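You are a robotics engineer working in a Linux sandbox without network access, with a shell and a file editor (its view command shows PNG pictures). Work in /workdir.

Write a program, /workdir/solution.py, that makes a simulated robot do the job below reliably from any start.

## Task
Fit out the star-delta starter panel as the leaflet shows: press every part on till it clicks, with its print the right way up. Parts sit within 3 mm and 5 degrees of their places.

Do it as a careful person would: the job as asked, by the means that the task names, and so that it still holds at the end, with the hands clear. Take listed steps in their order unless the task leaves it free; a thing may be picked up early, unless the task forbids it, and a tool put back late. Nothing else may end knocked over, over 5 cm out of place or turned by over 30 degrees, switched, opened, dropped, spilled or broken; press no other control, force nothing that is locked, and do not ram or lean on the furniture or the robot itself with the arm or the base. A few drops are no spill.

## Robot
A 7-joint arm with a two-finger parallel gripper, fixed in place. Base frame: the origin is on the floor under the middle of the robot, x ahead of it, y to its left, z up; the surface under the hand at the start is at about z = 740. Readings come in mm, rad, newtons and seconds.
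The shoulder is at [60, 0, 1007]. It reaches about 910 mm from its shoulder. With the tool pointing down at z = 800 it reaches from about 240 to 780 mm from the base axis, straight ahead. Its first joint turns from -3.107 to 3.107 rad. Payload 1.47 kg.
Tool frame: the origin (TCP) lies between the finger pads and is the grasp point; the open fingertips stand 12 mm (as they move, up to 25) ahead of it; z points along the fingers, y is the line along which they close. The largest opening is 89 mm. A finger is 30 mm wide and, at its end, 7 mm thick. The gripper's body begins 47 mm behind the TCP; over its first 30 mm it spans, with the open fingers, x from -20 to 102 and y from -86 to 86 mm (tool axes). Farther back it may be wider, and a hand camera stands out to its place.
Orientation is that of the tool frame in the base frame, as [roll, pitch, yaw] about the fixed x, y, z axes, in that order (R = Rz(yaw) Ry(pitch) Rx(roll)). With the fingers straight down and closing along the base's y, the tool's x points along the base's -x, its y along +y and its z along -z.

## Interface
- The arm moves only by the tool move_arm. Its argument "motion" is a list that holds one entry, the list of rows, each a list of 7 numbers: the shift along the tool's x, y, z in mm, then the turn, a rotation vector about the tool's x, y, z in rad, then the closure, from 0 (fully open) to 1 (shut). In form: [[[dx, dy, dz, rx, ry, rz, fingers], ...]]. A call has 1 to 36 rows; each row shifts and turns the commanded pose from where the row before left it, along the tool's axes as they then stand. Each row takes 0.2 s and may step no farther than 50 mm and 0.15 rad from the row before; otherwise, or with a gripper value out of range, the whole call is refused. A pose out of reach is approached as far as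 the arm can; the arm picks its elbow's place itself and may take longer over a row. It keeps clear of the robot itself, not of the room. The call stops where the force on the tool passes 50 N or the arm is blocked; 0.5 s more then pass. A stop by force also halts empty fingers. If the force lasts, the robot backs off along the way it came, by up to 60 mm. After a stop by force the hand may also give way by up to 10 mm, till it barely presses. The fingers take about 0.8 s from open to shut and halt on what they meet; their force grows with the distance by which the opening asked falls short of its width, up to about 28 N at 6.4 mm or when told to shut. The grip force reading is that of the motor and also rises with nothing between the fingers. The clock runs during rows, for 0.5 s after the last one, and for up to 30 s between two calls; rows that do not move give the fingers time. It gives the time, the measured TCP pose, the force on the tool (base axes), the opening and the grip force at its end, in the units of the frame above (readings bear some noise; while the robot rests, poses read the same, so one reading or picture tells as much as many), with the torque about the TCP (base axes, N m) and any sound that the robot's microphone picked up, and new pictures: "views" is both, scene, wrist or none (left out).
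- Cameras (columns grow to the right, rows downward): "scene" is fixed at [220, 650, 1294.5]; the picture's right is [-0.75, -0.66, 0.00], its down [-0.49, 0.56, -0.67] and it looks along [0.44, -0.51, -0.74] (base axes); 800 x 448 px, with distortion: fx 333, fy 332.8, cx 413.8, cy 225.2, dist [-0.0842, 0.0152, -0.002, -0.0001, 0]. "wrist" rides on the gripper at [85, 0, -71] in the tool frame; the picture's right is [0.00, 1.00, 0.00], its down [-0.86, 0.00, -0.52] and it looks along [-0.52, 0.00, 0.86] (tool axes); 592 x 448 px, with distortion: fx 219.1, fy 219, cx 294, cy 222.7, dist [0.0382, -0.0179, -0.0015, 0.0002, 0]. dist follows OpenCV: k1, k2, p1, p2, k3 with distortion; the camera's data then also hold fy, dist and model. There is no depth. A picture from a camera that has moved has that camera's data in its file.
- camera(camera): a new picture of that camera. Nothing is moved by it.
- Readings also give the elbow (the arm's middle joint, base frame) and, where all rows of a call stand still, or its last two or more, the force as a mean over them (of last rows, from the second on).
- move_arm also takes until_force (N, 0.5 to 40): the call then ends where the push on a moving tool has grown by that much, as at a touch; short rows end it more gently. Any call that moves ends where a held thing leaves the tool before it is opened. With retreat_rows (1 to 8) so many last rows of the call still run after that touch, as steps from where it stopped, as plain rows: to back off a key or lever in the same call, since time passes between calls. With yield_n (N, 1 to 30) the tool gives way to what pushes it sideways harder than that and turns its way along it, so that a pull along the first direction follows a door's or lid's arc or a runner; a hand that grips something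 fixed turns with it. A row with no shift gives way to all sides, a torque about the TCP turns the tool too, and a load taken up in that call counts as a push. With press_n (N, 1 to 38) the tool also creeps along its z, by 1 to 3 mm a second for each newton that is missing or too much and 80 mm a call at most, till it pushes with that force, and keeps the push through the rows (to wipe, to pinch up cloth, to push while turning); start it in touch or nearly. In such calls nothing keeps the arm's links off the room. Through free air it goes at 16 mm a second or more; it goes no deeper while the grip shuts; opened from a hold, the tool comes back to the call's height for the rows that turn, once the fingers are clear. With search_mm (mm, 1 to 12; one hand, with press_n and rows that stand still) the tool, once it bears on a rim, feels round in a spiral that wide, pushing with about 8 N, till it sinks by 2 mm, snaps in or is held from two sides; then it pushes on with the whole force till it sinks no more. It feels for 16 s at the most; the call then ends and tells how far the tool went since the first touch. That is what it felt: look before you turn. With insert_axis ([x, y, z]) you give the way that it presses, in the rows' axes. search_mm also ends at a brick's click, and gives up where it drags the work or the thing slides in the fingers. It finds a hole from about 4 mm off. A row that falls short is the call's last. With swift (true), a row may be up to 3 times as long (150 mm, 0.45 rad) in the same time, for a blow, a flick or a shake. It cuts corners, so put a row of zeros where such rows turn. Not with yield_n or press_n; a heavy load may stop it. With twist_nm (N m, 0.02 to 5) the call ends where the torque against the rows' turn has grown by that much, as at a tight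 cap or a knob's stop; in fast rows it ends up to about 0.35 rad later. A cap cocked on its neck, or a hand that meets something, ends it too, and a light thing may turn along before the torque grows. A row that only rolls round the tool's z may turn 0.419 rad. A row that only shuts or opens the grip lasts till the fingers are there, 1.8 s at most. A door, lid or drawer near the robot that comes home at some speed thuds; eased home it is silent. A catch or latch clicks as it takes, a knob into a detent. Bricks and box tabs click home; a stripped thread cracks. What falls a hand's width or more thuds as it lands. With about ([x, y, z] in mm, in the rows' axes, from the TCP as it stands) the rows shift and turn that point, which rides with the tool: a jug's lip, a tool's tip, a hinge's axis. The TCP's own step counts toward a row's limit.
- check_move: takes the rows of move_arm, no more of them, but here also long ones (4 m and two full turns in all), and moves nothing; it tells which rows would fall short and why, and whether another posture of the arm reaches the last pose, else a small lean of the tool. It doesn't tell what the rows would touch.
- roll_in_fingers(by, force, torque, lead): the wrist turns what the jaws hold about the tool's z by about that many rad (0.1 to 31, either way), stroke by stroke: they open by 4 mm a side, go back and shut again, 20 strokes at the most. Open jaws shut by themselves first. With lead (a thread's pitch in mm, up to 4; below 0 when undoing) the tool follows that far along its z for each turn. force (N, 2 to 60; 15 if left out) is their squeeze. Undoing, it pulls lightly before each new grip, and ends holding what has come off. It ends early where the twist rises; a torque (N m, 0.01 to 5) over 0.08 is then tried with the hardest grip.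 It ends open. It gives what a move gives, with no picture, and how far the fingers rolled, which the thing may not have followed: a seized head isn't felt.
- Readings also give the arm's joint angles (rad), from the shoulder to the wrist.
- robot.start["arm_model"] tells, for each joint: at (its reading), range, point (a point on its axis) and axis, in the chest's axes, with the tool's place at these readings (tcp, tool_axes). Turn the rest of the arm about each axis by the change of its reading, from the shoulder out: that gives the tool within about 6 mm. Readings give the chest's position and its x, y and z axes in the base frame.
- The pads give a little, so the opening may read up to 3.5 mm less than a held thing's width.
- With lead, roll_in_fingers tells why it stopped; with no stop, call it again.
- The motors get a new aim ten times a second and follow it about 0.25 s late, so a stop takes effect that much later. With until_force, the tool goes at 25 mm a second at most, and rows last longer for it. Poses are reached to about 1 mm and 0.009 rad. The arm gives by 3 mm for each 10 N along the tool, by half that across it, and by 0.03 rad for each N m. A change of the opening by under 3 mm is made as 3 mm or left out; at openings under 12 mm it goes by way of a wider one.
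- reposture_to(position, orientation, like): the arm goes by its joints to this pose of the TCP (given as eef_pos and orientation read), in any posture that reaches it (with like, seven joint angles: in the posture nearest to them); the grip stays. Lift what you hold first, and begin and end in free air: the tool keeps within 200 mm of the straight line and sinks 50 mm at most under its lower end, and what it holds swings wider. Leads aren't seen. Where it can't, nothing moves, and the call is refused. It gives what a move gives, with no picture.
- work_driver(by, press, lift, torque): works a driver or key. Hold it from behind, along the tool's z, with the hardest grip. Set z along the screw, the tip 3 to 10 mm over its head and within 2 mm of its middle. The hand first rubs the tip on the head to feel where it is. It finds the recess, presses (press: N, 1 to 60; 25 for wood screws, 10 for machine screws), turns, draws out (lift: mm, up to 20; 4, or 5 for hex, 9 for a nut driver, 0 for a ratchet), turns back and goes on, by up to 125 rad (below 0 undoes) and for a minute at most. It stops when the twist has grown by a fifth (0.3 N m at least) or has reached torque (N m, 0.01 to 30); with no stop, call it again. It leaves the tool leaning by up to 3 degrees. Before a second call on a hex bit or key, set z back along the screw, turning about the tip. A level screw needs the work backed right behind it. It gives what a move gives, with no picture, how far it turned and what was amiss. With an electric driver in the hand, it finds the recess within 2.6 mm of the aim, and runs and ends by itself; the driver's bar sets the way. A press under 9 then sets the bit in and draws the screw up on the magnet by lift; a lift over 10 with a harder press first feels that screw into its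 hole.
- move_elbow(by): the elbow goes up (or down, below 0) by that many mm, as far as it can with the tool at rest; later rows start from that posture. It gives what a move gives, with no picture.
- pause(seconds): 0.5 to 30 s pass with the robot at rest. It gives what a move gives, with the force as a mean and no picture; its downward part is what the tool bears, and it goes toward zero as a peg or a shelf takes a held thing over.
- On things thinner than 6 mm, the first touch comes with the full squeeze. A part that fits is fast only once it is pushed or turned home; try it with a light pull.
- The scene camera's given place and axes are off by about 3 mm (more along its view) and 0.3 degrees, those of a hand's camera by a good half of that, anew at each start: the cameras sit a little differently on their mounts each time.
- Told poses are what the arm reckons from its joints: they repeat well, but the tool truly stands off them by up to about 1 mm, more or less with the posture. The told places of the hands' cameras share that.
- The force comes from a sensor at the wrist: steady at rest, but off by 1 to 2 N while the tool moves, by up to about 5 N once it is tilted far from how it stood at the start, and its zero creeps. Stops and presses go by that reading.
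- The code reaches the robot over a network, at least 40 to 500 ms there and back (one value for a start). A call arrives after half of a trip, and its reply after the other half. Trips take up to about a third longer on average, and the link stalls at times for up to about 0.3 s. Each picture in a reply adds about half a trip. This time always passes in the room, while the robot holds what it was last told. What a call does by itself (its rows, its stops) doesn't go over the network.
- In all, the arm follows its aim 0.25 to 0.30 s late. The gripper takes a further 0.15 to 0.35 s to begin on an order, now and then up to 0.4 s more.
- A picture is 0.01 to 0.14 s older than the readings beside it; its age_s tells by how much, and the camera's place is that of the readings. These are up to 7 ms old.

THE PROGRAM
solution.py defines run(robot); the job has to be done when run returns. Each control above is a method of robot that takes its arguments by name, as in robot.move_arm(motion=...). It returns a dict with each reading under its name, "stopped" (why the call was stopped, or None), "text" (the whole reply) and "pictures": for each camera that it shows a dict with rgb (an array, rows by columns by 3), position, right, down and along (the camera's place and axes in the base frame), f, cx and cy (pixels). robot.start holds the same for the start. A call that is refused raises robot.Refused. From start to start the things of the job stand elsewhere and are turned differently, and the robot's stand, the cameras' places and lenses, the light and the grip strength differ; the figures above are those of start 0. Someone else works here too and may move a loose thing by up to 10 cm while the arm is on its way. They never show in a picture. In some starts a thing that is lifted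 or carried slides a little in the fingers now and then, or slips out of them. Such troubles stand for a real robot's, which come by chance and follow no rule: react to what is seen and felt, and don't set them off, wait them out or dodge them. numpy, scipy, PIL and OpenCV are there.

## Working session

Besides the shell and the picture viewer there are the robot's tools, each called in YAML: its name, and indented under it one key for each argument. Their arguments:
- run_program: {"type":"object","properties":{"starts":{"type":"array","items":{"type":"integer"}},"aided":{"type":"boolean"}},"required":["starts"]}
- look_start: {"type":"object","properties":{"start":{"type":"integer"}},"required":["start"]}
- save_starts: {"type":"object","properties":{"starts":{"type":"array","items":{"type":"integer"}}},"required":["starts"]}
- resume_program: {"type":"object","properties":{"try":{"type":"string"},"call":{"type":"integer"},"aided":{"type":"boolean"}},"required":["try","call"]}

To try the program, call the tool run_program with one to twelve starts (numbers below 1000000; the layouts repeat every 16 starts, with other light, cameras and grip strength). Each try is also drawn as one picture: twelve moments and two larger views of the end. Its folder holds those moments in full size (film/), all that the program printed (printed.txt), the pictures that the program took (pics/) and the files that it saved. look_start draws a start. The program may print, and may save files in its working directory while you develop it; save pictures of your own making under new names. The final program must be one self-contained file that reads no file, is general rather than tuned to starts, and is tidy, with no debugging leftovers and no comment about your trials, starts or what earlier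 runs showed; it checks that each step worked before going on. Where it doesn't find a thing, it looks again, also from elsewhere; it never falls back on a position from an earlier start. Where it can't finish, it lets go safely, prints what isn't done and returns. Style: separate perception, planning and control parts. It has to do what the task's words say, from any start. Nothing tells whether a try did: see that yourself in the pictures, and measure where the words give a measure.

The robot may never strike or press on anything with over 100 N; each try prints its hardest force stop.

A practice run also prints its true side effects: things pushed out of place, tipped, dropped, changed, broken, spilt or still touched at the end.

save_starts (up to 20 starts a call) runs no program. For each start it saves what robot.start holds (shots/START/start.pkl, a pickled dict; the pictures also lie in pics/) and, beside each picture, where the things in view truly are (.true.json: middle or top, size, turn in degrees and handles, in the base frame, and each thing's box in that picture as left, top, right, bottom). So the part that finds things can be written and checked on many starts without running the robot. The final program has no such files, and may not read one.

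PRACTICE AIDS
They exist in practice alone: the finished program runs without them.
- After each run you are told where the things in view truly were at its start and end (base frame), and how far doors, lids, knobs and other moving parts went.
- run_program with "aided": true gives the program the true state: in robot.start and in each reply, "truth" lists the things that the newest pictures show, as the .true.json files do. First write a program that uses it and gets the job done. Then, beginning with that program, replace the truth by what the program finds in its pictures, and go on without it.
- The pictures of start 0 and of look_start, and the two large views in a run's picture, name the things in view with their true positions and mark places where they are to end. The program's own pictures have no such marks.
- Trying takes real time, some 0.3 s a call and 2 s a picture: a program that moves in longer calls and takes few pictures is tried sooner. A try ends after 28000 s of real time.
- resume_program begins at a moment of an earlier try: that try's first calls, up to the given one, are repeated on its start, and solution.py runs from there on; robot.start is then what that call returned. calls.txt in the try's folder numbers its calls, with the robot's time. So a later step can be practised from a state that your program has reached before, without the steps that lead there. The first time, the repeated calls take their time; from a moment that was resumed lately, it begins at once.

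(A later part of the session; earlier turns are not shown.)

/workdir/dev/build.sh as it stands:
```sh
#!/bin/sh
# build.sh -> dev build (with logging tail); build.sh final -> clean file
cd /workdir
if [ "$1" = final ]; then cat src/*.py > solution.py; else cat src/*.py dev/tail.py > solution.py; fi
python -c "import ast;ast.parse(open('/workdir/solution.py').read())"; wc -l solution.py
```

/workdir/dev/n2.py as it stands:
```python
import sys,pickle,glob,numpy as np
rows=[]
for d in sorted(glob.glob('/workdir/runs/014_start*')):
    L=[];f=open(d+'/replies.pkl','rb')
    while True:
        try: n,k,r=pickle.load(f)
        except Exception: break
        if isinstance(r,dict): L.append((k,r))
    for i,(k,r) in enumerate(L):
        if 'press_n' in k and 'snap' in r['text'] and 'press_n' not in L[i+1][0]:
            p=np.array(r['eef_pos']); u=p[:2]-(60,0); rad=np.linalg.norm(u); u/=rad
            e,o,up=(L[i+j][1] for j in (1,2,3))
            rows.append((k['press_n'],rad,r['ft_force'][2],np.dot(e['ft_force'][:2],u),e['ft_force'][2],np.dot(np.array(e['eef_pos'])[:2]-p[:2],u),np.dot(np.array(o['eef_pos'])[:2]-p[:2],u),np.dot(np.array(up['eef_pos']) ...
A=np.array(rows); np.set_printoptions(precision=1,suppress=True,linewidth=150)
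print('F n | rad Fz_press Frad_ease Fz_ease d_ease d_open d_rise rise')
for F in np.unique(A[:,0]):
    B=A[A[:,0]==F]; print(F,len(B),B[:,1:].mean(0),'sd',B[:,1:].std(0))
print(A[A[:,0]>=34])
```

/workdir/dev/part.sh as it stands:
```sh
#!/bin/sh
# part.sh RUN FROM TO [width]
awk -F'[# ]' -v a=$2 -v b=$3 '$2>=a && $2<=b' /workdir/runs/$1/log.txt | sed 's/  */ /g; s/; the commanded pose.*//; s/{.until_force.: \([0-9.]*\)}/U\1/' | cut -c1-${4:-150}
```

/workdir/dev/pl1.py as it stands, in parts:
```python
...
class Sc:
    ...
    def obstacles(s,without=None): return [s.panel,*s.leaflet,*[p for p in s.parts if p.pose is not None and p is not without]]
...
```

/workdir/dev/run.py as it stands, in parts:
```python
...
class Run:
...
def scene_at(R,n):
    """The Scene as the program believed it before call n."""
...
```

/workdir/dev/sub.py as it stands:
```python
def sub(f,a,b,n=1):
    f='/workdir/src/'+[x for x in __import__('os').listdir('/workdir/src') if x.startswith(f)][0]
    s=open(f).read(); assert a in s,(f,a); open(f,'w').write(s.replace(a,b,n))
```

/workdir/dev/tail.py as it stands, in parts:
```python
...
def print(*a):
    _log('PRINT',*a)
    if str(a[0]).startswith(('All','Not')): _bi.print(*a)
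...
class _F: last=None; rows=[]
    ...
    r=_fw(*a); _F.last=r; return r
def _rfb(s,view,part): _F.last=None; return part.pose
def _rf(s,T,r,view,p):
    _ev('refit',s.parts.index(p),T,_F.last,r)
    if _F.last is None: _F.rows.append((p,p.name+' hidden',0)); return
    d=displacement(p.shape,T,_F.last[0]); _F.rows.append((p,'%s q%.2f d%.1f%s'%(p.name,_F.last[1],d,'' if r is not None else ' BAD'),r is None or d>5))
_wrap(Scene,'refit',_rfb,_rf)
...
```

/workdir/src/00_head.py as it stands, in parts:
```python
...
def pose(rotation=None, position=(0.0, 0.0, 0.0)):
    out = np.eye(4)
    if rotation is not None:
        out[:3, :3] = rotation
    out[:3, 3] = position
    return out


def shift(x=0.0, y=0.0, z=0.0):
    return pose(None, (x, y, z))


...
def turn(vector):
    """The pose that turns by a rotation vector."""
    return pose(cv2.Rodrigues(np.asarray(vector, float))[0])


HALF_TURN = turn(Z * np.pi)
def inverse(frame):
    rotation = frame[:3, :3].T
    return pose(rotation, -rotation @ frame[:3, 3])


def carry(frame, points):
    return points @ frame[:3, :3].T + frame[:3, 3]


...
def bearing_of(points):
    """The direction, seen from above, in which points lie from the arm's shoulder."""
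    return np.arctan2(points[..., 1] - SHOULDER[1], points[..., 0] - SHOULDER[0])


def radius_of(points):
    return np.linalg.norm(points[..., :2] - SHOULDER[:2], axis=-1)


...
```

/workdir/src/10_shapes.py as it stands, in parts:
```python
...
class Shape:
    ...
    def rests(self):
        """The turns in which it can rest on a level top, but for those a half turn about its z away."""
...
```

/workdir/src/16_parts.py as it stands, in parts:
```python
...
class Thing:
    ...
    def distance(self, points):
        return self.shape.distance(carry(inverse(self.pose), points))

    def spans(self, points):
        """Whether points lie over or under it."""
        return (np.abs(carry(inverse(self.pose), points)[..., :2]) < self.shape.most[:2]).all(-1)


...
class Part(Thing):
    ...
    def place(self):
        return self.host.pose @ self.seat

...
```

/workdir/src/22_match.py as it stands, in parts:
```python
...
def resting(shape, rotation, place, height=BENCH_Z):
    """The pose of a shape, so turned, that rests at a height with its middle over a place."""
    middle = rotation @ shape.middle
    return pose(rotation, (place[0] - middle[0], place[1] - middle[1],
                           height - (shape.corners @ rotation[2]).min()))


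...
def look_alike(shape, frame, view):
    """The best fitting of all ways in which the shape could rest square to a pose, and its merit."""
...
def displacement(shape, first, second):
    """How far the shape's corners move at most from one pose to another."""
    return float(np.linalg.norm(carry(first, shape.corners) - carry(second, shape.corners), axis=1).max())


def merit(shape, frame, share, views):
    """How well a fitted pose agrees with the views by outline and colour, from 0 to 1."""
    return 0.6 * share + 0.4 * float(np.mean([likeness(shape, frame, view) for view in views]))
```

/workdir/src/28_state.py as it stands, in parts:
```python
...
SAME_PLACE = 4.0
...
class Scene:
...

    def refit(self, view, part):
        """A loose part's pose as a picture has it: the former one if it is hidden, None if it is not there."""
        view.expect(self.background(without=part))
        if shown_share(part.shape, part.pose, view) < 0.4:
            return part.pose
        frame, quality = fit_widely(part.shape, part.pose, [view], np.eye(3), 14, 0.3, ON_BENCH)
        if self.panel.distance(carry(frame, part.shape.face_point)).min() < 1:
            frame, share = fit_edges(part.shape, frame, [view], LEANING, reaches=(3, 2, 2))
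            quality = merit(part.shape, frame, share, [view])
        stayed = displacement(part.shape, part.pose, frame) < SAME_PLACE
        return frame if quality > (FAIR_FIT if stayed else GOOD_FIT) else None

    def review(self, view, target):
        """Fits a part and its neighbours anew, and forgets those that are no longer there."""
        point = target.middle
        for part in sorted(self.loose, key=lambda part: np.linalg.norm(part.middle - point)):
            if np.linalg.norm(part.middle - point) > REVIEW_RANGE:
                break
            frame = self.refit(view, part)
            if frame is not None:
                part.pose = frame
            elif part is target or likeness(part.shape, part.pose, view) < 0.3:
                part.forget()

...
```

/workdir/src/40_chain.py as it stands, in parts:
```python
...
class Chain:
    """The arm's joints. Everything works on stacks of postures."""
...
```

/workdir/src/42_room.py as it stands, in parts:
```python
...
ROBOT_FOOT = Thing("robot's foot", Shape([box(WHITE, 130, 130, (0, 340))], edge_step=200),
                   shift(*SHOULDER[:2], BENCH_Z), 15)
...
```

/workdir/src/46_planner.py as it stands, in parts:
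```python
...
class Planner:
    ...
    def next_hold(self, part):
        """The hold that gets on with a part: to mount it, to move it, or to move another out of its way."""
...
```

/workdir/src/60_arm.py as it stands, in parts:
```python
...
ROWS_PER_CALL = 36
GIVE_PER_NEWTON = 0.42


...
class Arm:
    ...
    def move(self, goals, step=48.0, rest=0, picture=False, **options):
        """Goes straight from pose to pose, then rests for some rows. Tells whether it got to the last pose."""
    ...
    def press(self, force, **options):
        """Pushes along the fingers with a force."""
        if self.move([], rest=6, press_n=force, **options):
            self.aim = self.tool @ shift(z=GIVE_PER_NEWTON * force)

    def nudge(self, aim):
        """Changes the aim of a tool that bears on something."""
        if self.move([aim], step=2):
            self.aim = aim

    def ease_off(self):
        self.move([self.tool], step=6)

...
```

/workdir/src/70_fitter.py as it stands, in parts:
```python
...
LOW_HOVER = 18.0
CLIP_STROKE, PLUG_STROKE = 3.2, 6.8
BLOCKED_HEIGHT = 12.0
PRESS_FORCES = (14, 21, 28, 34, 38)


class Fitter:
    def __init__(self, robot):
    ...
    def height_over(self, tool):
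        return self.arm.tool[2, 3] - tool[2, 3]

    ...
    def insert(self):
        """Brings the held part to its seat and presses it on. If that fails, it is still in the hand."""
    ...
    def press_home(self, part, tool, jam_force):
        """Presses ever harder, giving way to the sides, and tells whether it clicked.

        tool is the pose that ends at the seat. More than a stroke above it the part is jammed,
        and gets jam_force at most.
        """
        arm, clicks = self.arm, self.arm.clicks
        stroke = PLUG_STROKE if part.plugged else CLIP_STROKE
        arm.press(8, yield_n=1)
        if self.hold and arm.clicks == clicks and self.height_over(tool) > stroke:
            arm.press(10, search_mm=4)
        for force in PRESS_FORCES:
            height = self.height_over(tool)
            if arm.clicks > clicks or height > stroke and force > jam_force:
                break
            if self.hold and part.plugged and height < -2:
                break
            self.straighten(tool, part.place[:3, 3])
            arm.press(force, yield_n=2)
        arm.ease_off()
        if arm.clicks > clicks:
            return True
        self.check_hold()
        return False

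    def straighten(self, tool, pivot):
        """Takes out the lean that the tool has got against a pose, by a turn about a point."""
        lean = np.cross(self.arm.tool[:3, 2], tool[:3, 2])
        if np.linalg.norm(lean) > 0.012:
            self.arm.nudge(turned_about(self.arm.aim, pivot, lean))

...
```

```bash
cd /workdir && for x in "18 90 97" "20 523 532" "29 209 218" "30 192 205" "30 529 536" "30 576 584"; do set -- $x; echo "== $1"; sh dev/part.sh 014_start$1 $2 $3 | grep -v SWING | cut -c1-150; done
```

```text
== 18
#90 234s move 25 [293.4, 236.2, 851.0] F [0.0, 0.0, -0.4] g 70.1
#91 236s repo 0 [292.1, 235.8, 851.3] F [0.1, 0.0, -0.2] g 70.1
#92 237s move 3 [292.1, 235.8, 851.5] F [0.0, -0.1, -0.2] g 70.1
#92 237s REVIEW red terminal block q0.97 d0.4;
#93 239s move 1 [292.1, 235.6, 841.2] F [0.0, -0.2, -0.6] g 70.1
#94 243s move 16 U8 [292.9, 236.5, 776.7] F [-0.1, 0.0, 1.0] g 70.1 stopped in row 15: the force on the tool changed by as much as was asked
#95 245s move 3 [291.9, 235.5, 851.5] F [0.0, 0.0, -0.6] g 70.1
#95 245s PRINT A step is given up: the fingers missed the red terminal block.
#95 245s TAKE red terminal block up[-1. -0. -0.] w 58.0 axis 1 tilt 10 at [290. 243. 748.]
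#96 252s move 28 [291.0, 234.1, 851.4] F [-0.2, 0.0, -0.5] g 70.1
#96 252s FORGET red terminal block
#96 252s REVIEW red terminal block q0.34 d15.0 BAD GONE;
#96 252s PRINT A step is given up: a part is no longer where it was.
#96 252s ROUND [290. 243. 748.]
#97 256s move 12 [249.7, 243.3, 940.8] F [-0.1, 0.1, -0.5] g 88.8
== 20
#523 1192s move 14 [652.7, -563.7, 855.2] F [0.3, 0.0, -0.4] g 54.4
#524 1194s move 4 [652.8, -563.6, 956.0] F [-0.1, 0.1, -0.6] g 54.4
#525 1196s repo 0 [653.5, -562.2, 956.7] F [0.1, 0.0, -0.4] g 54.4
#526 1197s move 5 [654.2, -563.9, 855.7] F [0.0, 0.0, -0.2] g 54.4
#526 1197s REVIEW plug-in relay q0.81 d0.7;
#527 1198s move 1 [653.2, -562.2, 847.7] F [-0.4, -0.1, 0.6] g 54.4
#528 1202s move 17 U8 [653.3, -563.0, 771.5] F [0.3, 0.2, -0.4] g 54.4
#529 1204s move 1 [653.3, -563.0, 771.8] F [0.2, 0.4, -0.4] g 42.4
#529 1204s GRIP plug-in relay q0.57 d4.1 BAD err [-0.4 -0.2 -0.1]
#530 1206s move 1 [653.3, -563.0, 771.7] F [0.3, 0.3, -0.4] g 54.4
#531 1207s move 3 [653.5, -562.7, 857.0] F [0.5, -0.1, -0.3] g 54.4
#531 1207s PRINT A step is given up: the fingers missed the plug-in relay.
#531 1207s TAKE plug-in relay up[0. 1. 0.] w 42.2 axis 2 tilt 40 at [ 650. -563. 751.]
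#532 1215s move 33 [651.0, -562.2, 856.7] F [0.0, -0.1, -0.5] g 54.4
== 29
#209 482s move 1 [476.7, 20.6, 793.3] F [-0.5, 0.3, -0.4] g 48.0
#210 484s move 4 [473.4, 20.7, 891.7] F [-0.5, 0.4, -0.6] g 48.0
#210 484s TAKE three-pole breaker up[0. 0. 1.] w 80.0 axis 1 tilt 40 at [483. 283. 767.]
#211 492s move 13 [485.3, 280.6, 860.4] F [-0.5, 0.0, -0.7] g 88.8
#211 492s REVIEW three-pole breaker q0.90 d2.3;
#212 493s move 1 [487.8, 281.3, 851.0] F [-0.1, -0.1, -0.6] g 88.8
#213 497s move 16 U8 [487.8, 280.8, 775.8] F [-0.4, 0.5, -0.5] g 88.8
#214 499s move 1 [487.7, 280.6, 776.1] F [-0.9, -0.1, -0.7] g 0.0
#215 501s move 1 [487.7, 280.5, 776.1] F [-0.8, -0.2, -0.7] g 88.8
#216 502s move 3 [488.1, 281.9, 862.0] F [-0.7, -0.1, -0.4] g 88.8
#216 502s PRINT A step is given up: the fingers missed the three-pole breaker.
#216 502s TAKE three-pole breaker up[0. 0. 1.] w 45.0 axis 1 tilt 30 at [485. 284. 767.]
#217 508s move 4 [519.8, 268.3, 876.7] F [-0.5, 0.1, -0.6] g 56.8
#217 508s FORGET three-pole breaker
#217 508s REVIEW three-pole breaker q0.18 d18.9 BAD GONE;
#217 508s PRINT A step is given up: a part is no longer where it was.
#217 508s ROUND [485. 284. 767.]
#218 511s move 7 [444.8, 293.0, 940.0] F [-0.7, 0.4, -1.0] g 88.8
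== 30
#192 463s move 14 [581.6, -106.0, 858.0] F [-0.1, 0.1, 0.4] g 48.0
#193 465s move 1 [581.9, -105.9, 883.0] F [-0.7, -0.1, 0.2] g 48.0
#194 466s repo 0 [581.6, -106.1, 882.2] F [-0.1, 0.2, 0.5] g 48.0
#195 467s move 3 [581.2, -106.6, 856.6] F [0.1, -0.1, 0.7] g 48.0
#195 467s REVIEW left end stop q0.94 d1.5;
#196 468s move 1 [580.6, -105.5, 846.9] F [-0.5, 0.1, 0.4] g 48.0
#197 472s move 17 U8 [581.2, -105.3, 771.0] F [-0.1, 0.1, 0.4] g 48.0
#198 474s move 1 [581.1, -105.4, 771.2] F [-0.6, -0.1, 0.0] g 0.0
#199 476s move 1 [581.1, -105.4, 771.2] F [-0.6, -0.2, 0.0] g 48.0
#200 477s move 3 [580.1, -106.4, 856.2] F [0.0, 0.3, 0.6] g 48.0
#200 477s PRINT A step is given up: the fingers missed the left end stop.
#200 477s TAKE left end stop up[0. 0. 1.] w 36.0 axis 1 tilt 40 at [ 598. -111. 746.]
#201 479s move 4 [580.9, -106.3, 857.5] F [-0.5, 0.4, 0.0] g 48.0
#202 480s move 1 [580.7, -106.3, 882.5] F [0.7, 0.2, 0.8] g 48.0
#203 481s repo 0 [580.4, -105.7, 881.5] F [0.3, 0.3, 0.4] g 48.0
#204 483s move 3 [580.6, -105.3, 856.9] F [-0.2, 0.4, 0.2] g 48.0
#204 483s FORGET left end stop
#204 483s REVIEW left end stop q0.15 d14.3 BAD GONE;
#204 483s PRINT A step is given up: a part is no longer where it was.
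#204 483s ROUND [ 598. -111. 746.]
#205 486s move 13 [567.6, -85.9, 910.9] F [-0.1, -0.5, 0.4] g 88.3
== 30
#529 1274s move 15 [524.7, 74.9, 940.7] F [0.2, 0.1, 0.4] g 88.8
#529 1274s FALLEN relay base 1.19 [546. 35. 754.] [ 0. 0. -1.] panel [ 211. -105. 14.] 4
#529 1274s FIND []
#529 1274s TAKE relay base up[-1. -0. -0.] w 58.0 axis 1 tilt 40 at [546. 35. 754.]
#530 1279s move 11 [548.1, 20.2, 855.2] F [0.5, 0.5, 0.4] g 70.0
#530 1279s REVIEW relay base q0.87 d1.6;
#531 1280s move 1 [548.4, 18.9, 845.2] F [0.5, 0.2, 0.2] g 70.0
#532 1284s move 17 U8 [548.2, 19.2, 770.2] F [0.8, 0.0, 0.3] g 70.0
#533 1286s move 1 [548.1, 19.1, 770.3] F [0.4, 0.5, 0.3] g 58.0
#533 1286s GRIP relay base q0.63 d8.3 BAD err [-0.4 -0. -0.2]
#534 1288s move 1 [548.1, 19.1, 770.3] F [0.6, 0.3, 0.5] g 70.0
#535 1289s move 3 [548.4, 18.9, 854.9] F [0.5, 0.4, 0.4] g 70.0
#535 1289s PRINT A step is given up: the fingers missed the relay base.
#535 1289s TAKE relay base up[-1. -0. -0.] w 58.0 axis 1 tilt 50 at [546. 33. 754.]
#536 1296s move 29 [547.9, 18.8, 855.0] F [0.5, 0.2, 0.9] g 70.0
#536 1296s REVIEW relay base q0.97 d1.5;
== 30
#576 1387s move 4 [512.0, 120.6, 890.2] F [0.0, 0.0, 0.5] g 47.6
#576 1387s TAKE plug-in relay up[0. 0. 1.] w 28.0 axis 0 tilt 40 at [730. 156. 751.]
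#577 1393s move 25 [726.4, 165.2, 857.4] F [-0.4, -0.2, 0.6] g 39.6
#577 1393s REVIEW plug-in relay q0.85 d0.7;
#578 1394s move 1 [725.5, 166.1, 847.3] F [-0.3, 0.0, 0.5] g 39.6
#579 1398s move 16 U8 [725.4, 166.3, 771.9] F [-0.3, -0.1, 0.7] g 39.6
#580 1400s move 1 [725.4, 166.4, 772.1] F [-0.2, 0.0, 0.9] g 28.0
#580 1400s GRIP plug-in relay q0.62 d5.1 BAD err [0.3 0.3 0.1]
#581 1401s move 1 [725.4, 166.3, 772.0] F [0.0, 0.1, 0.7] g 40.0
#582 1402s move 3 [725.5, 167.1, 858.6] F [-0.4, -0.3, 0.8] g 40.5
#582 1402s PRINT A step is given up: the fingers missed the plug-in relay.
#582 1402s TAKE plug-in relay up[0. 0. 1.] w 28.0 axis 0 tilt 50 at [730. 157. 751.]
#583 1409s move 29 [725.1, 167.0, 856.9] F [-0.4, 0.0, 0.7] g 40.0
#583 1409s REVIEW plug-in relay q0.76 d0.3;
#584 1410s move 1 [725.3, 167.5, 847.0] F [-0.4, -0.2, 0.4] g 40.5
```

```bash
cd /workdir && cat >> dev/n2.py <<'E'
print('---')
A=A[(A[:,0]>=14)&(A[:,8]>60)]
F=A[:,0]; r=A[:,1]; gz=(0.42*F+100-A[:,8]); gr=-A[:,7]
for lo,hi in((280,330),(330,380),(380,430),(430,480),(480,540),(540,700)):
    m=(r>=lo)&(r<hi); print(lo,m.sum(),'gz/F %.3f sd %.2f mm'%((gz[m].sum()/F[m].sum()),np.std(gz[m]-F[m]*gz[m].sum()/F[m].sum())),'gr/F %.3f sd %.2f mm'%((gr[m].sum()/F[m].sum()),np.std(gr[m]-F[m]*gr[m].sum()/F[m].sum())))
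print(np.linalg.lstsq(np.c_[F,F*r/1000],gz,rcond=None)[0]*1000, np.linalg.lstsq(np.c_[F,F*r/1000],gr,rcond=None)[0]*1000)
E
python dev/n2.py | sed -n '/---/,$p'; grep -n "def radius_of" -A4 src/00_head.py; grep -n "def bearing_of" -A4 src/00_head.py
```

```text
---
280 21 gz/F 0.465 sd 0.64 mm gr/F 0.174 sd 0.57 mm
330 19 gz/F 0.494 sd 0.62 mm gr/F 0.166 sd 0.56 mm
380 37 gz/F 0.524 sd 0.92 mm gr/F 0.175 sd 0.56 mm
430 30 gz/F 0.562 sd 0.69 mm gr/F 0.187 sd 0.53 mm
480 15 gz/F 0.625 sd 1.03 mm gr/F 0.181 sd 0.60 mm
540 9 gz/F 0.702 sd 0.84 mm gr/F 0.189 sd 0.63 mm
[204.7 815. ] [146.6  76.1]
121:def radius_of(points):
122-    return np.linalg.norm(points[..., :2] - SHOULDER[:2], axis=-1)
123-
124-
125-def pointing_down(position, heading, tilt=0.0):
116:def bearing_of(points):
117-    """The direction, seen from above, in which points lie from the arm's shoulder."""
118-    return np.arctan2(points[..., 1] - SHOULDER[1], points[..., 0] - SHOULDER[0])
119-
120-
```

```bash
cd /workdir && python - <<'E'
import sys; sys.path.insert(0,'dev')
from sub import sub
sub('60','''GIVE_PER_NEWTON = 0.42
''','''MOST_PRESS = 38
''')
sub('60','''        """Pushes along the fingers with a force."""
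        if self.move([], rest=6, press_n=force, **options):
            self.aim = self.tool @ shift(z=GIVE_PER_NEWTON * force)
''','''        """Pushes downward with a force."""
        held = min(force, MOST_PRESS)
        if self.move([], rest=6, press_n=held, **options):
            self.aim = shift(*held * self._give()) @ self.tool
            if force > held:
                self.nudge(shift(*force * self._give()) @ self.tool)

    def _give(self):
        """How far the aim lies beyond the tool for each newton of a downward push: lower, and nearer to the robot."""
        bearing, radius = bearing_of(self.tool[:3, 3]), radius_of(self.tool[:3, 3])
        return -np.array([0.18 * np.cos(bearing), 0.18 * np.sin(bearing), 0.16 + 0.0008 * radius])
''')
sub('70','''CLIP_STROKE, PLUG_STROKE = 3.2, 6.8
BLOCKED_HEIGHT = 12.0
PRESS_FORCES = (14, 21, 28, 34, 38)
''','''BLOCKED_HEIGHT = 12.0
# The forces of pressing, each with the height over its seat to which a plug has sunk by then unless it is jammed.
PRESSES = ((8, 6.8), (14, 6.2), (21, 5.0), (28, 5.0), (34, 5.0), (38, 5.0), (44, 5.0))
CLIP_STROKE, PLUG_STROKE = 3.2, PRESSES[-1][1]
''')
s=open('src/70_fitter.py').read(); a=s.index('        tool is the pose that ends at the seat. More than a stroke'); b=s.index('        arm.ease_off()')
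s=s[:a]+'''        tool is the pose that ends at the seat. A part that is jammed feels round for its way in,
        and gets jam_force at most.
        """
        arm, clicks, searched = self.arm, self.arm.clicks, False
        for force, plug_stroke in PRESSES:
            stroke = plug_stroke if part.plugged else CLIP_STROKE
            arm.press(force, yield_n=1 if force < 10 else 2)
            if self.hold and arm.clicks == clicks and self.height_over(tool) > stroke and not searched:
                arm.press(10, search_mm=4)
                searched = True
            height = self.height_over(tool)
            slipping = self.hold and part.plugged and height < -2
            if arm.clicks > clicks or slipping or height > stroke and force >= jam_force:
                break
            self.straighten(tool, part.place[:3, 3])
'''+s[b:]
open('src/70_fitter.py','w').write(s)
sub('28','''    def refit(self, view, part):
        """A loose part's pose as a picture has it: the former one if it is hidden, None if it is not there."""
''','''    def refit(self, view, part, doubt=False):
        """A loose part's pose as a picture has it: the former one if it is hidden, None if it is not there.

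        In doubt, the other ways in which it could lie are tried as well.
        """
''')
sub('28','''            quality = merit(part.shape, frame, share, [view])
        stayed''','''            quality = merit(part.shape, frame, share, [view])
        elif doubt:
            rival, rival_quality = look_alike(part.shape, frame, view)
            if rival_quality > quality + 0.05 and displacement(part.shape, frame, rival @ HALF_TURN) > SAME_PLACE:
                frame, quality, part.print_votes = rival, rival_quality, 0.0
        stayed''')
sub('28','frame = self.refit(view, part)\n            if frame is not None:','frame = self.refit(view, part, doubt=part is target)\n            if frame is not None:')
t=open('dev/tail.py').read()
t=t.replace("def _rfb(s,view,part):","def _rfb(s,view,part,**k):").replace("def _rf(s,T,r,view,p):","def _rf(s,T,r,view,p,**k):")
t=t.replace("'' if r is not None else ' BAD')","(' RIVAL' if displacement(p.shape,r,_F.last[0])>6 else '') if r is not None else ' BAD')")
open('dev/tail.py','w').write(t)
E
sed -n '/def press_home/,/def straighten/p' src/70_fitter.py; grep -n "PLUG_STROKE\|CLIP_STROKE" src/*.py
```

```text
    def press_home(self, part, tool, jam_force):
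        """Presses ever harder, giving way to the sides, and tells whether it clicked.

        tool is the pose that ends at the seat. A part that is jammed feels round for its way in,
        and gets jam_force at most.
        """
        arm, clicks, searched = self.arm, self.arm.clicks, False
        for force, plug_stroke in PRESSES:
            stroke = plug_stroke if part.plugged else CLIP_STROKE
            arm.press(force, yield_n=1 if force < 10 else 2)
            if self.hold and arm.clicks == clicks and self.height_over(tool) > stroke and not searched:
                arm.press(10, search_mm=4)
                searched = True
            height = self.height_over(tool)
            slipping = self.hold and part.plugged and height < -2
            if arm.clicks > clicks or slipping or height > stroke and force >= jam_force:
                break
            self.straighten(tool, part.place[:3, 3])
        arm.ease_off()
        if arm.clicks > clicks:
            return True
        self.check_hold()
        return False

    def straighten(self, tool, pivot):
src/70_fitter.py:12:CLIP_STROKE, PLUG_STROKE = 3.2, PRESSES[-1][1]
src/70_fitter.py:319:        clicked = self.press_home(part, tool, jam_force) or heard and self.height_over(tool) < CLIP_STROKE
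src/70_fitter.py:320:        if not clicked and not (part.plugged and self.height_over(tool) < PLUG_STROKE):
src/70_fitter.py:341:            stroke = plug_stroke if part.plugged else CLIP_STROKE
```

```bash
cd /workdir && sed -i 's/(21, 5.0), (28, 5.0), (34, 5.0), (38, 5.0), (44, 5.0)/(21, 5.3), (28, 5.3), (34, 5.3), (38, 5.3), (44, 5.3)/' src/70_fitter.py; sed -n '/^class Thing/,/^class Part/p' src/16_parts.py; cat src/14_hand.py; grep -n "LEAFLET_SHEET\|LEAFLET_FOOT" -A1 src/*.py | head -20
```

```text
class Thing:
    """Something on the bench. The hand keeps a berth round it."""
    name: str
    shape: Shape
    pose: np.ndarray = None
    berth: float = 2.5

    def distance(self, points):
        return self.shape.distance(carry(inverse(self.pose), points))

    def spans(self, points):
        """Whether points lie over or under it."""
        return (np.abs(carry(inverse(self.pose), points)[..., :2]) < self.shape.most[:2]).all(-1)


@dataclass(eq=False)
class Part(Thing):


FULL_OPENING = 89.0
PAD_HALF_WIDTH = 16.0
PAD_LENGTH = 41.0
# The hand's body and its camera, as spans along the tool's x, y and z.
HAND_BODY = [((-23, 23), (-50, 50), (-90, -46)), ((-38, 38), (-50, 50), (-190, -90)),
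             ((-61, -37), (-18, 18), (-122, -81)), ((66, 103), (-22, 22), (-80, -62)),
             ((66, 114), (-22, 22), (-103, -74)), ((30, 85), (-10, 10), (-140, -95))]


def tip_reach(opening):
    """How far the fingertips stand ahead of the TCP: they swing on 55 mm links."""
    return float(np.sqrt(55.0 ** 2 - (opening / 2 - 9) ** 2)) - 30.0


def finger_spans(opening):
    """The boxes of both fingers and their links, as spans along the tool's x, y and z."""
    inner, tip = opening / 2, tip_reach(opening)
    corner = [np.interp(opening, (0, 36, 89), ends) for ends in ((52, 69, 86), (-40, -49, -70))]
    link = np.linspace((inner + 19, tip - 46), corner, 4)
    finger = [((-PAD_HALF_WIDTH, PAD_HALF_WIDTH), (inner, inner + 6.5), (tip - PAD_LENGTH, tip)),
              ((-9, 9), (inner + 6.5, inner + 12.5), (tip - 48, tip - 12)),
              ((-15, 15), (inner + 3, inner + 19), (tip - 56, tip - 40)),
              *[((-9, 9), (inner + 3, y), (corner[1] - 20, z)) for (_, z), (y, _) in itertools.pairwise(link)]]
    return finger + [(xs, (-ys[1], -ys[0]), zs) for xs, ys, zs in finger]


@cache
def hand_boxes(opening):
    """The whole hand, as the low and high corners of boxes in the tool frame."""
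    return np.array(finger_spans(opening) + HAND_BODY, float).transpose(0, 2, 1)
src/16_parts.py:127:LEAFLET_SHEET = Shape([box(MIXED, 426, (0, 304), (-3, 0), 0)], edge_step=6, face_count=1000)
src/16_parts.py:128:LEAFLET_FOOT = Shape([box(MIXED, 426, (0, 190), (0, 2), 0)], edge_step=6)
--
src/24_scene.py:72:    shape, frame = LEAFLET_SHEET, panel.pose @ shift(y=240) @ LEAFLET_LEAN
src/24_scene.py-73-    near = [view for view in views if match(shape, frame[None], [view])[1][0] > 8000]
--
src/24_scene.py:87:    return [Thing("leaflet", shape, frame, 4), Thing("leaflet's foot", LEAFLET_FOOT, frame @ inverse(LEAFLET_LEAN), 2)]
src/24_scene.py-88-
```

```bash
cd /workdir && cat > dev/n6.py <<'E'
import sys,time; sys.path.insert(0,'dev')
from run import *
rng=np.random.default_rng(int(sys.argv[2])); N=int(sys.argv[1]); res=[]
runs=[Run('014_start%d'%s) for s in (16,17,20,30,31)]
def sample(S,p,kind):
    sh=p.shape
    while True:
        rest=sh.rests[rng.integers(min(4,len(sh.rests)))]; rot=turn(Z*rng.uniform(0,6.3))[:3,:3]@rest
        base=S.panel if kind=='panel' else S.leaflet[1]
        xy=carry(base.pose,np.r_[rng.uniform(base.shape.least[:2]-50,(base.shape.most[:2]+50) if kind=='panel' else (base.shape.most[0]+50,120)),0])
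        T=resting(sh,rot,xy); pts=carry(T,sh.face_point)
        d=base.distance(pts).min(); others=min(t.distance(pts).min() for t in S.obstacles(p)+[ROBOT_FOOT])
        if 0<d<8 and others>0 and (np.abs(carry(inverse(S.bench.pose),xy))[:2]<S.bench.shape.most[:2]-20).all() and not base.spans(xy): return T
for k in range(N):
    R=runs[rng.integers(len(runs))]; S=scene_at(R,60); i=rng.integers(17); kind=('panel','leaf')[k%2]
    for j,p in enumerate(S.parts):
        if j<i: p.pose,p.mounted=p.place,True
        elif j>i: p.pose=None if not p.plugged and False else p.pose
    p=S.parts[i]; p.pose=None; p.pose=sample(S,p,kind); P=Planner(Chain(R.L[0][2]),S); t=time.time(); h=P.next_hold(p)
    ok='own' if h and h.part is p else 'other' if h else 'none'
    res.append((kind,ok,R.d[-7:],i,p.pose,[q.pose for q in S.parts]))
    if ok!='own': print(kind,ok,R.d[-7:],p.name,'panel xy',carry(inverse(S.panel.pose),p.middle).round(),'up',p.pose[2,:3].round(1),'r %.0f'%radius_of(p.middle),'%.1fs'%(time.time()-t))
import collections; print(collections.Counter((r[0],r[1]) for r in res)); pickle.dump(res,open('v/n6_%s.pkl'%sys.argv[2],'wb'))
E
(timeout 560 python dev/n6.py 100 1 > v/n6a.txt &  timeout 560 python dev/n6.py 100 2 > v/n6b.txt; wait); cat v/n6a.txt v/n6b.txt | sort | cut -c1-140
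```

```text
Counter({('panel', 'own'): 50, ('leaf', 'own'): 25, ('leaf', 'none'): 17, ('leaf', 'other'): 8})
Counter({('panel', 'own'): 50, ('leaf', 'own'): 28, ('leaf', 'none'): 16, ('leaf', 'other'): 6})
leaf none start16 auxiliary block panel xy [-302.  356.   18.] up [ 0.  -0.4 -0.9] r 793 0.4s
leaf none start16 control breaker panel xy [-292.  376.   37.] up [ 0.  -0.8 -0.6] r 806 1.6s
leaf none start16 left end stop panel xy [-303.  332.   21.] up [ 0.  0. -1.] r 771 1.6s
leaf none start16 main contactor panel xy [-304.  387.   38.] up [ 0.  -0.8 -0.5] r 821 2.1s
leaf none start16 plug-in timer panel xy [-309.  385.   24.] up [ 0. -1.  0.] r 822 1.7s
leaf none start16 plug-in timer panel xy [-310.  349.   24.] up [ 0. -1.  0.] r 790 1.4s
leaf none start16 yellow terminal block panel xy [-303.  384.   29.] up [ 0.  -0.9 -0.4] r 818 0.4s
leaf none start17 plug-in relay panel xy [237. 313.  21.] up [0. 0. 1.] r 755 2.1s
leaf none start17 plug-in relay panel xy [237. 321.  21.] up [ 0.  0. -1.] r 764 1.4s
leaf none start17 relay base panel xy [-223.  334.   15.] up [-1.  0.  0.] r 771 0.5s
leaf none start17 relay base panel xy [242. 279.  14.] up [ 0.  0. -1.] r 725 1.1s
leaf none start17 star contactor panel xy [-216.  330.   39.] up [ 0.  -0.8 -0.5] r 766 1.2s
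leaf none start20 main contactor panel xy [240. 248.  43.] up [0. 0. 1.] r 777 7.2s
leaf none start20 relay base panel xy [266. 225.  14.] up [0. 0. 1.] r 776 1.5s
leaf none start30 blue terminal block panel xy [227. 356.  29.] up [ 0. -1.  0.] r 894 1.4s
leaf none start30 blue terminal block panel xy [249. 319.  29.] up [ 0.  -0.9 -0.4] r 869 1.1s
leaf none start30 blue terminal block panel xy [251. 305.  27.] up [ 0.  0. -1.] r 857 1.4s
leaf none start30 control breaker panel xy [231. 337.  37.] up [ 0.  -0.8 -0.6] r 878 2.1s
leaf none start30 control breaker panel xy [240. 341.  40.] up [ 0. -1.  0.] r 885 2.5s
leaf none start30 plug-in relay panel xy [236. 334.  11.] up [ 0. -1.  0.] r 877 0.5s
leaf none start30 relay base panel xy [-200.  311.   15.] up [-1.  0.  0.] r 790 0.9s
leaf none start30 relay base panel xy [252. 327.  14.] up [ 0.  0. -1.] r 877 1.5s
leaf none start30 right end stop panel xy [-227.  328.    6.] up [-1.  0.  0.] r 810 0.5s
leaf none start30 right end stop panel xy [240. 329.  24.] up [ 0.  -0.9 -0.3] r 874 0.3s
leaf none start30 star contactor panel xy [255. 339.  39.] up [ 0.  -0.8 -0.5] r 890 1.0s
leaf none start30 timer base panel xy [-199.  316.   29.] up [ 0. -1.  0.] r 795 1.1s
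leaf none start31 blue terminal block panel xy [-295.  276.   29.] up [ 0.  -0.9 -0.4] r 771 0.7s
leaf none start31 delta contactor panel xy [-308.  279.   40.] up [ 0.  0. -1.] r 781 2.7s
leaf none start31 left end stop panel xy [-287.  281.   21.] up [0. 0. 1.] r 771 1.1s
leaf none start31 overload relay panel xy [165. 354.  35.] up [ 0.  -0.8 -0.5] r 709 0.6s
leaf none start31 right end stop panel xy [157. 327.  24.] up [ 0.  -0.9 -0.3] r 681 0.2s
leaf none start31 three-pole breaker panel xy [-299.  270.   37.] up [ 0.  -0.8 -0.6] r 769 0.7s
leaf none start31 three-pole breaker panel xy [186. 366.  38.] up [0. 0. 1.] r 722 5.1s
leaf other start17 green terminal block panel xy [-214.  275.   29.] up [ 0.  -0.9 -0.4] r 712 1.0s
leaf other start17 main contactor panel xy [234. 289.  38.] up [ 0.  -0.8 -0.5] r 732 3.5s
leaf other start17 red terminal block panel xy [237. 341.  27.] up [ 0.  0. -1.] r 782 1.4s
leaf other start17 right end stop panel xy [-237.  282.   24.] up [ 0.  -0.9 -0.3] r 726 0.9s
leaf other start17 right end stop panel xy [232. 291.  21.] up [ 0.  0. -1.] r 733 1.2s
leaf other start17 three-pole breaker panel xy [248. 255.  37.] up [ 0.  -0.8 -0.6] r 705 3.3s
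leaf other start17 timer base panel xy [243. 342.  14.] up [ 0.  0. -1.] r 785 1.0s
leaf other start20 right end stop panel xy [237. 181.  21.] up [ 0.  0. -1.] r 724 2.0s
leaf other start20 right end stop panel xy [258. 231.  21.] up [0. 0. 1.] r 776 2.7s
leaf other start20 timer base panel xy [241. 195.  14.] up [0. 0. 1.] r 737 1.5s
leaf other start30 yellow terminal block panel xy [241. 303.  27.] up [0. 0. 1.] r 851 2.7s
leaf other start31 blue terminal block panel xy [-304.  272.   29.] up [ 0. -1.  0.] r 773 1.3s
leaf other start31 red terminal block panel xy [153. 358.  29.] up [ 0.  -0.9 -0.4] r 712 0.8s
leaf other start31 yellow terminal block panel xy [163. 350.  29.] up [ 0.  -0.9 -0.4] r 705 0.6s
```

```bash
cd /workdir && sh dev/build.sh && python dev/pl1.py 3 2>&1 | tail -2 | cut -c1-200
```

```text
2730 solution.py
3 14 s 37 moves 1340 rows low 37/37 H [ 33.  34.  67. 102. 116.] E [ 16.  83. 108.]  G:[y58 40>40][y58 40>50] eL:[y52 0>0][y36 40>50] eR:[y36 0>0][y36 40>50] D16:[y80 10>10][y80 30>60] st:[y75 10>10][
```

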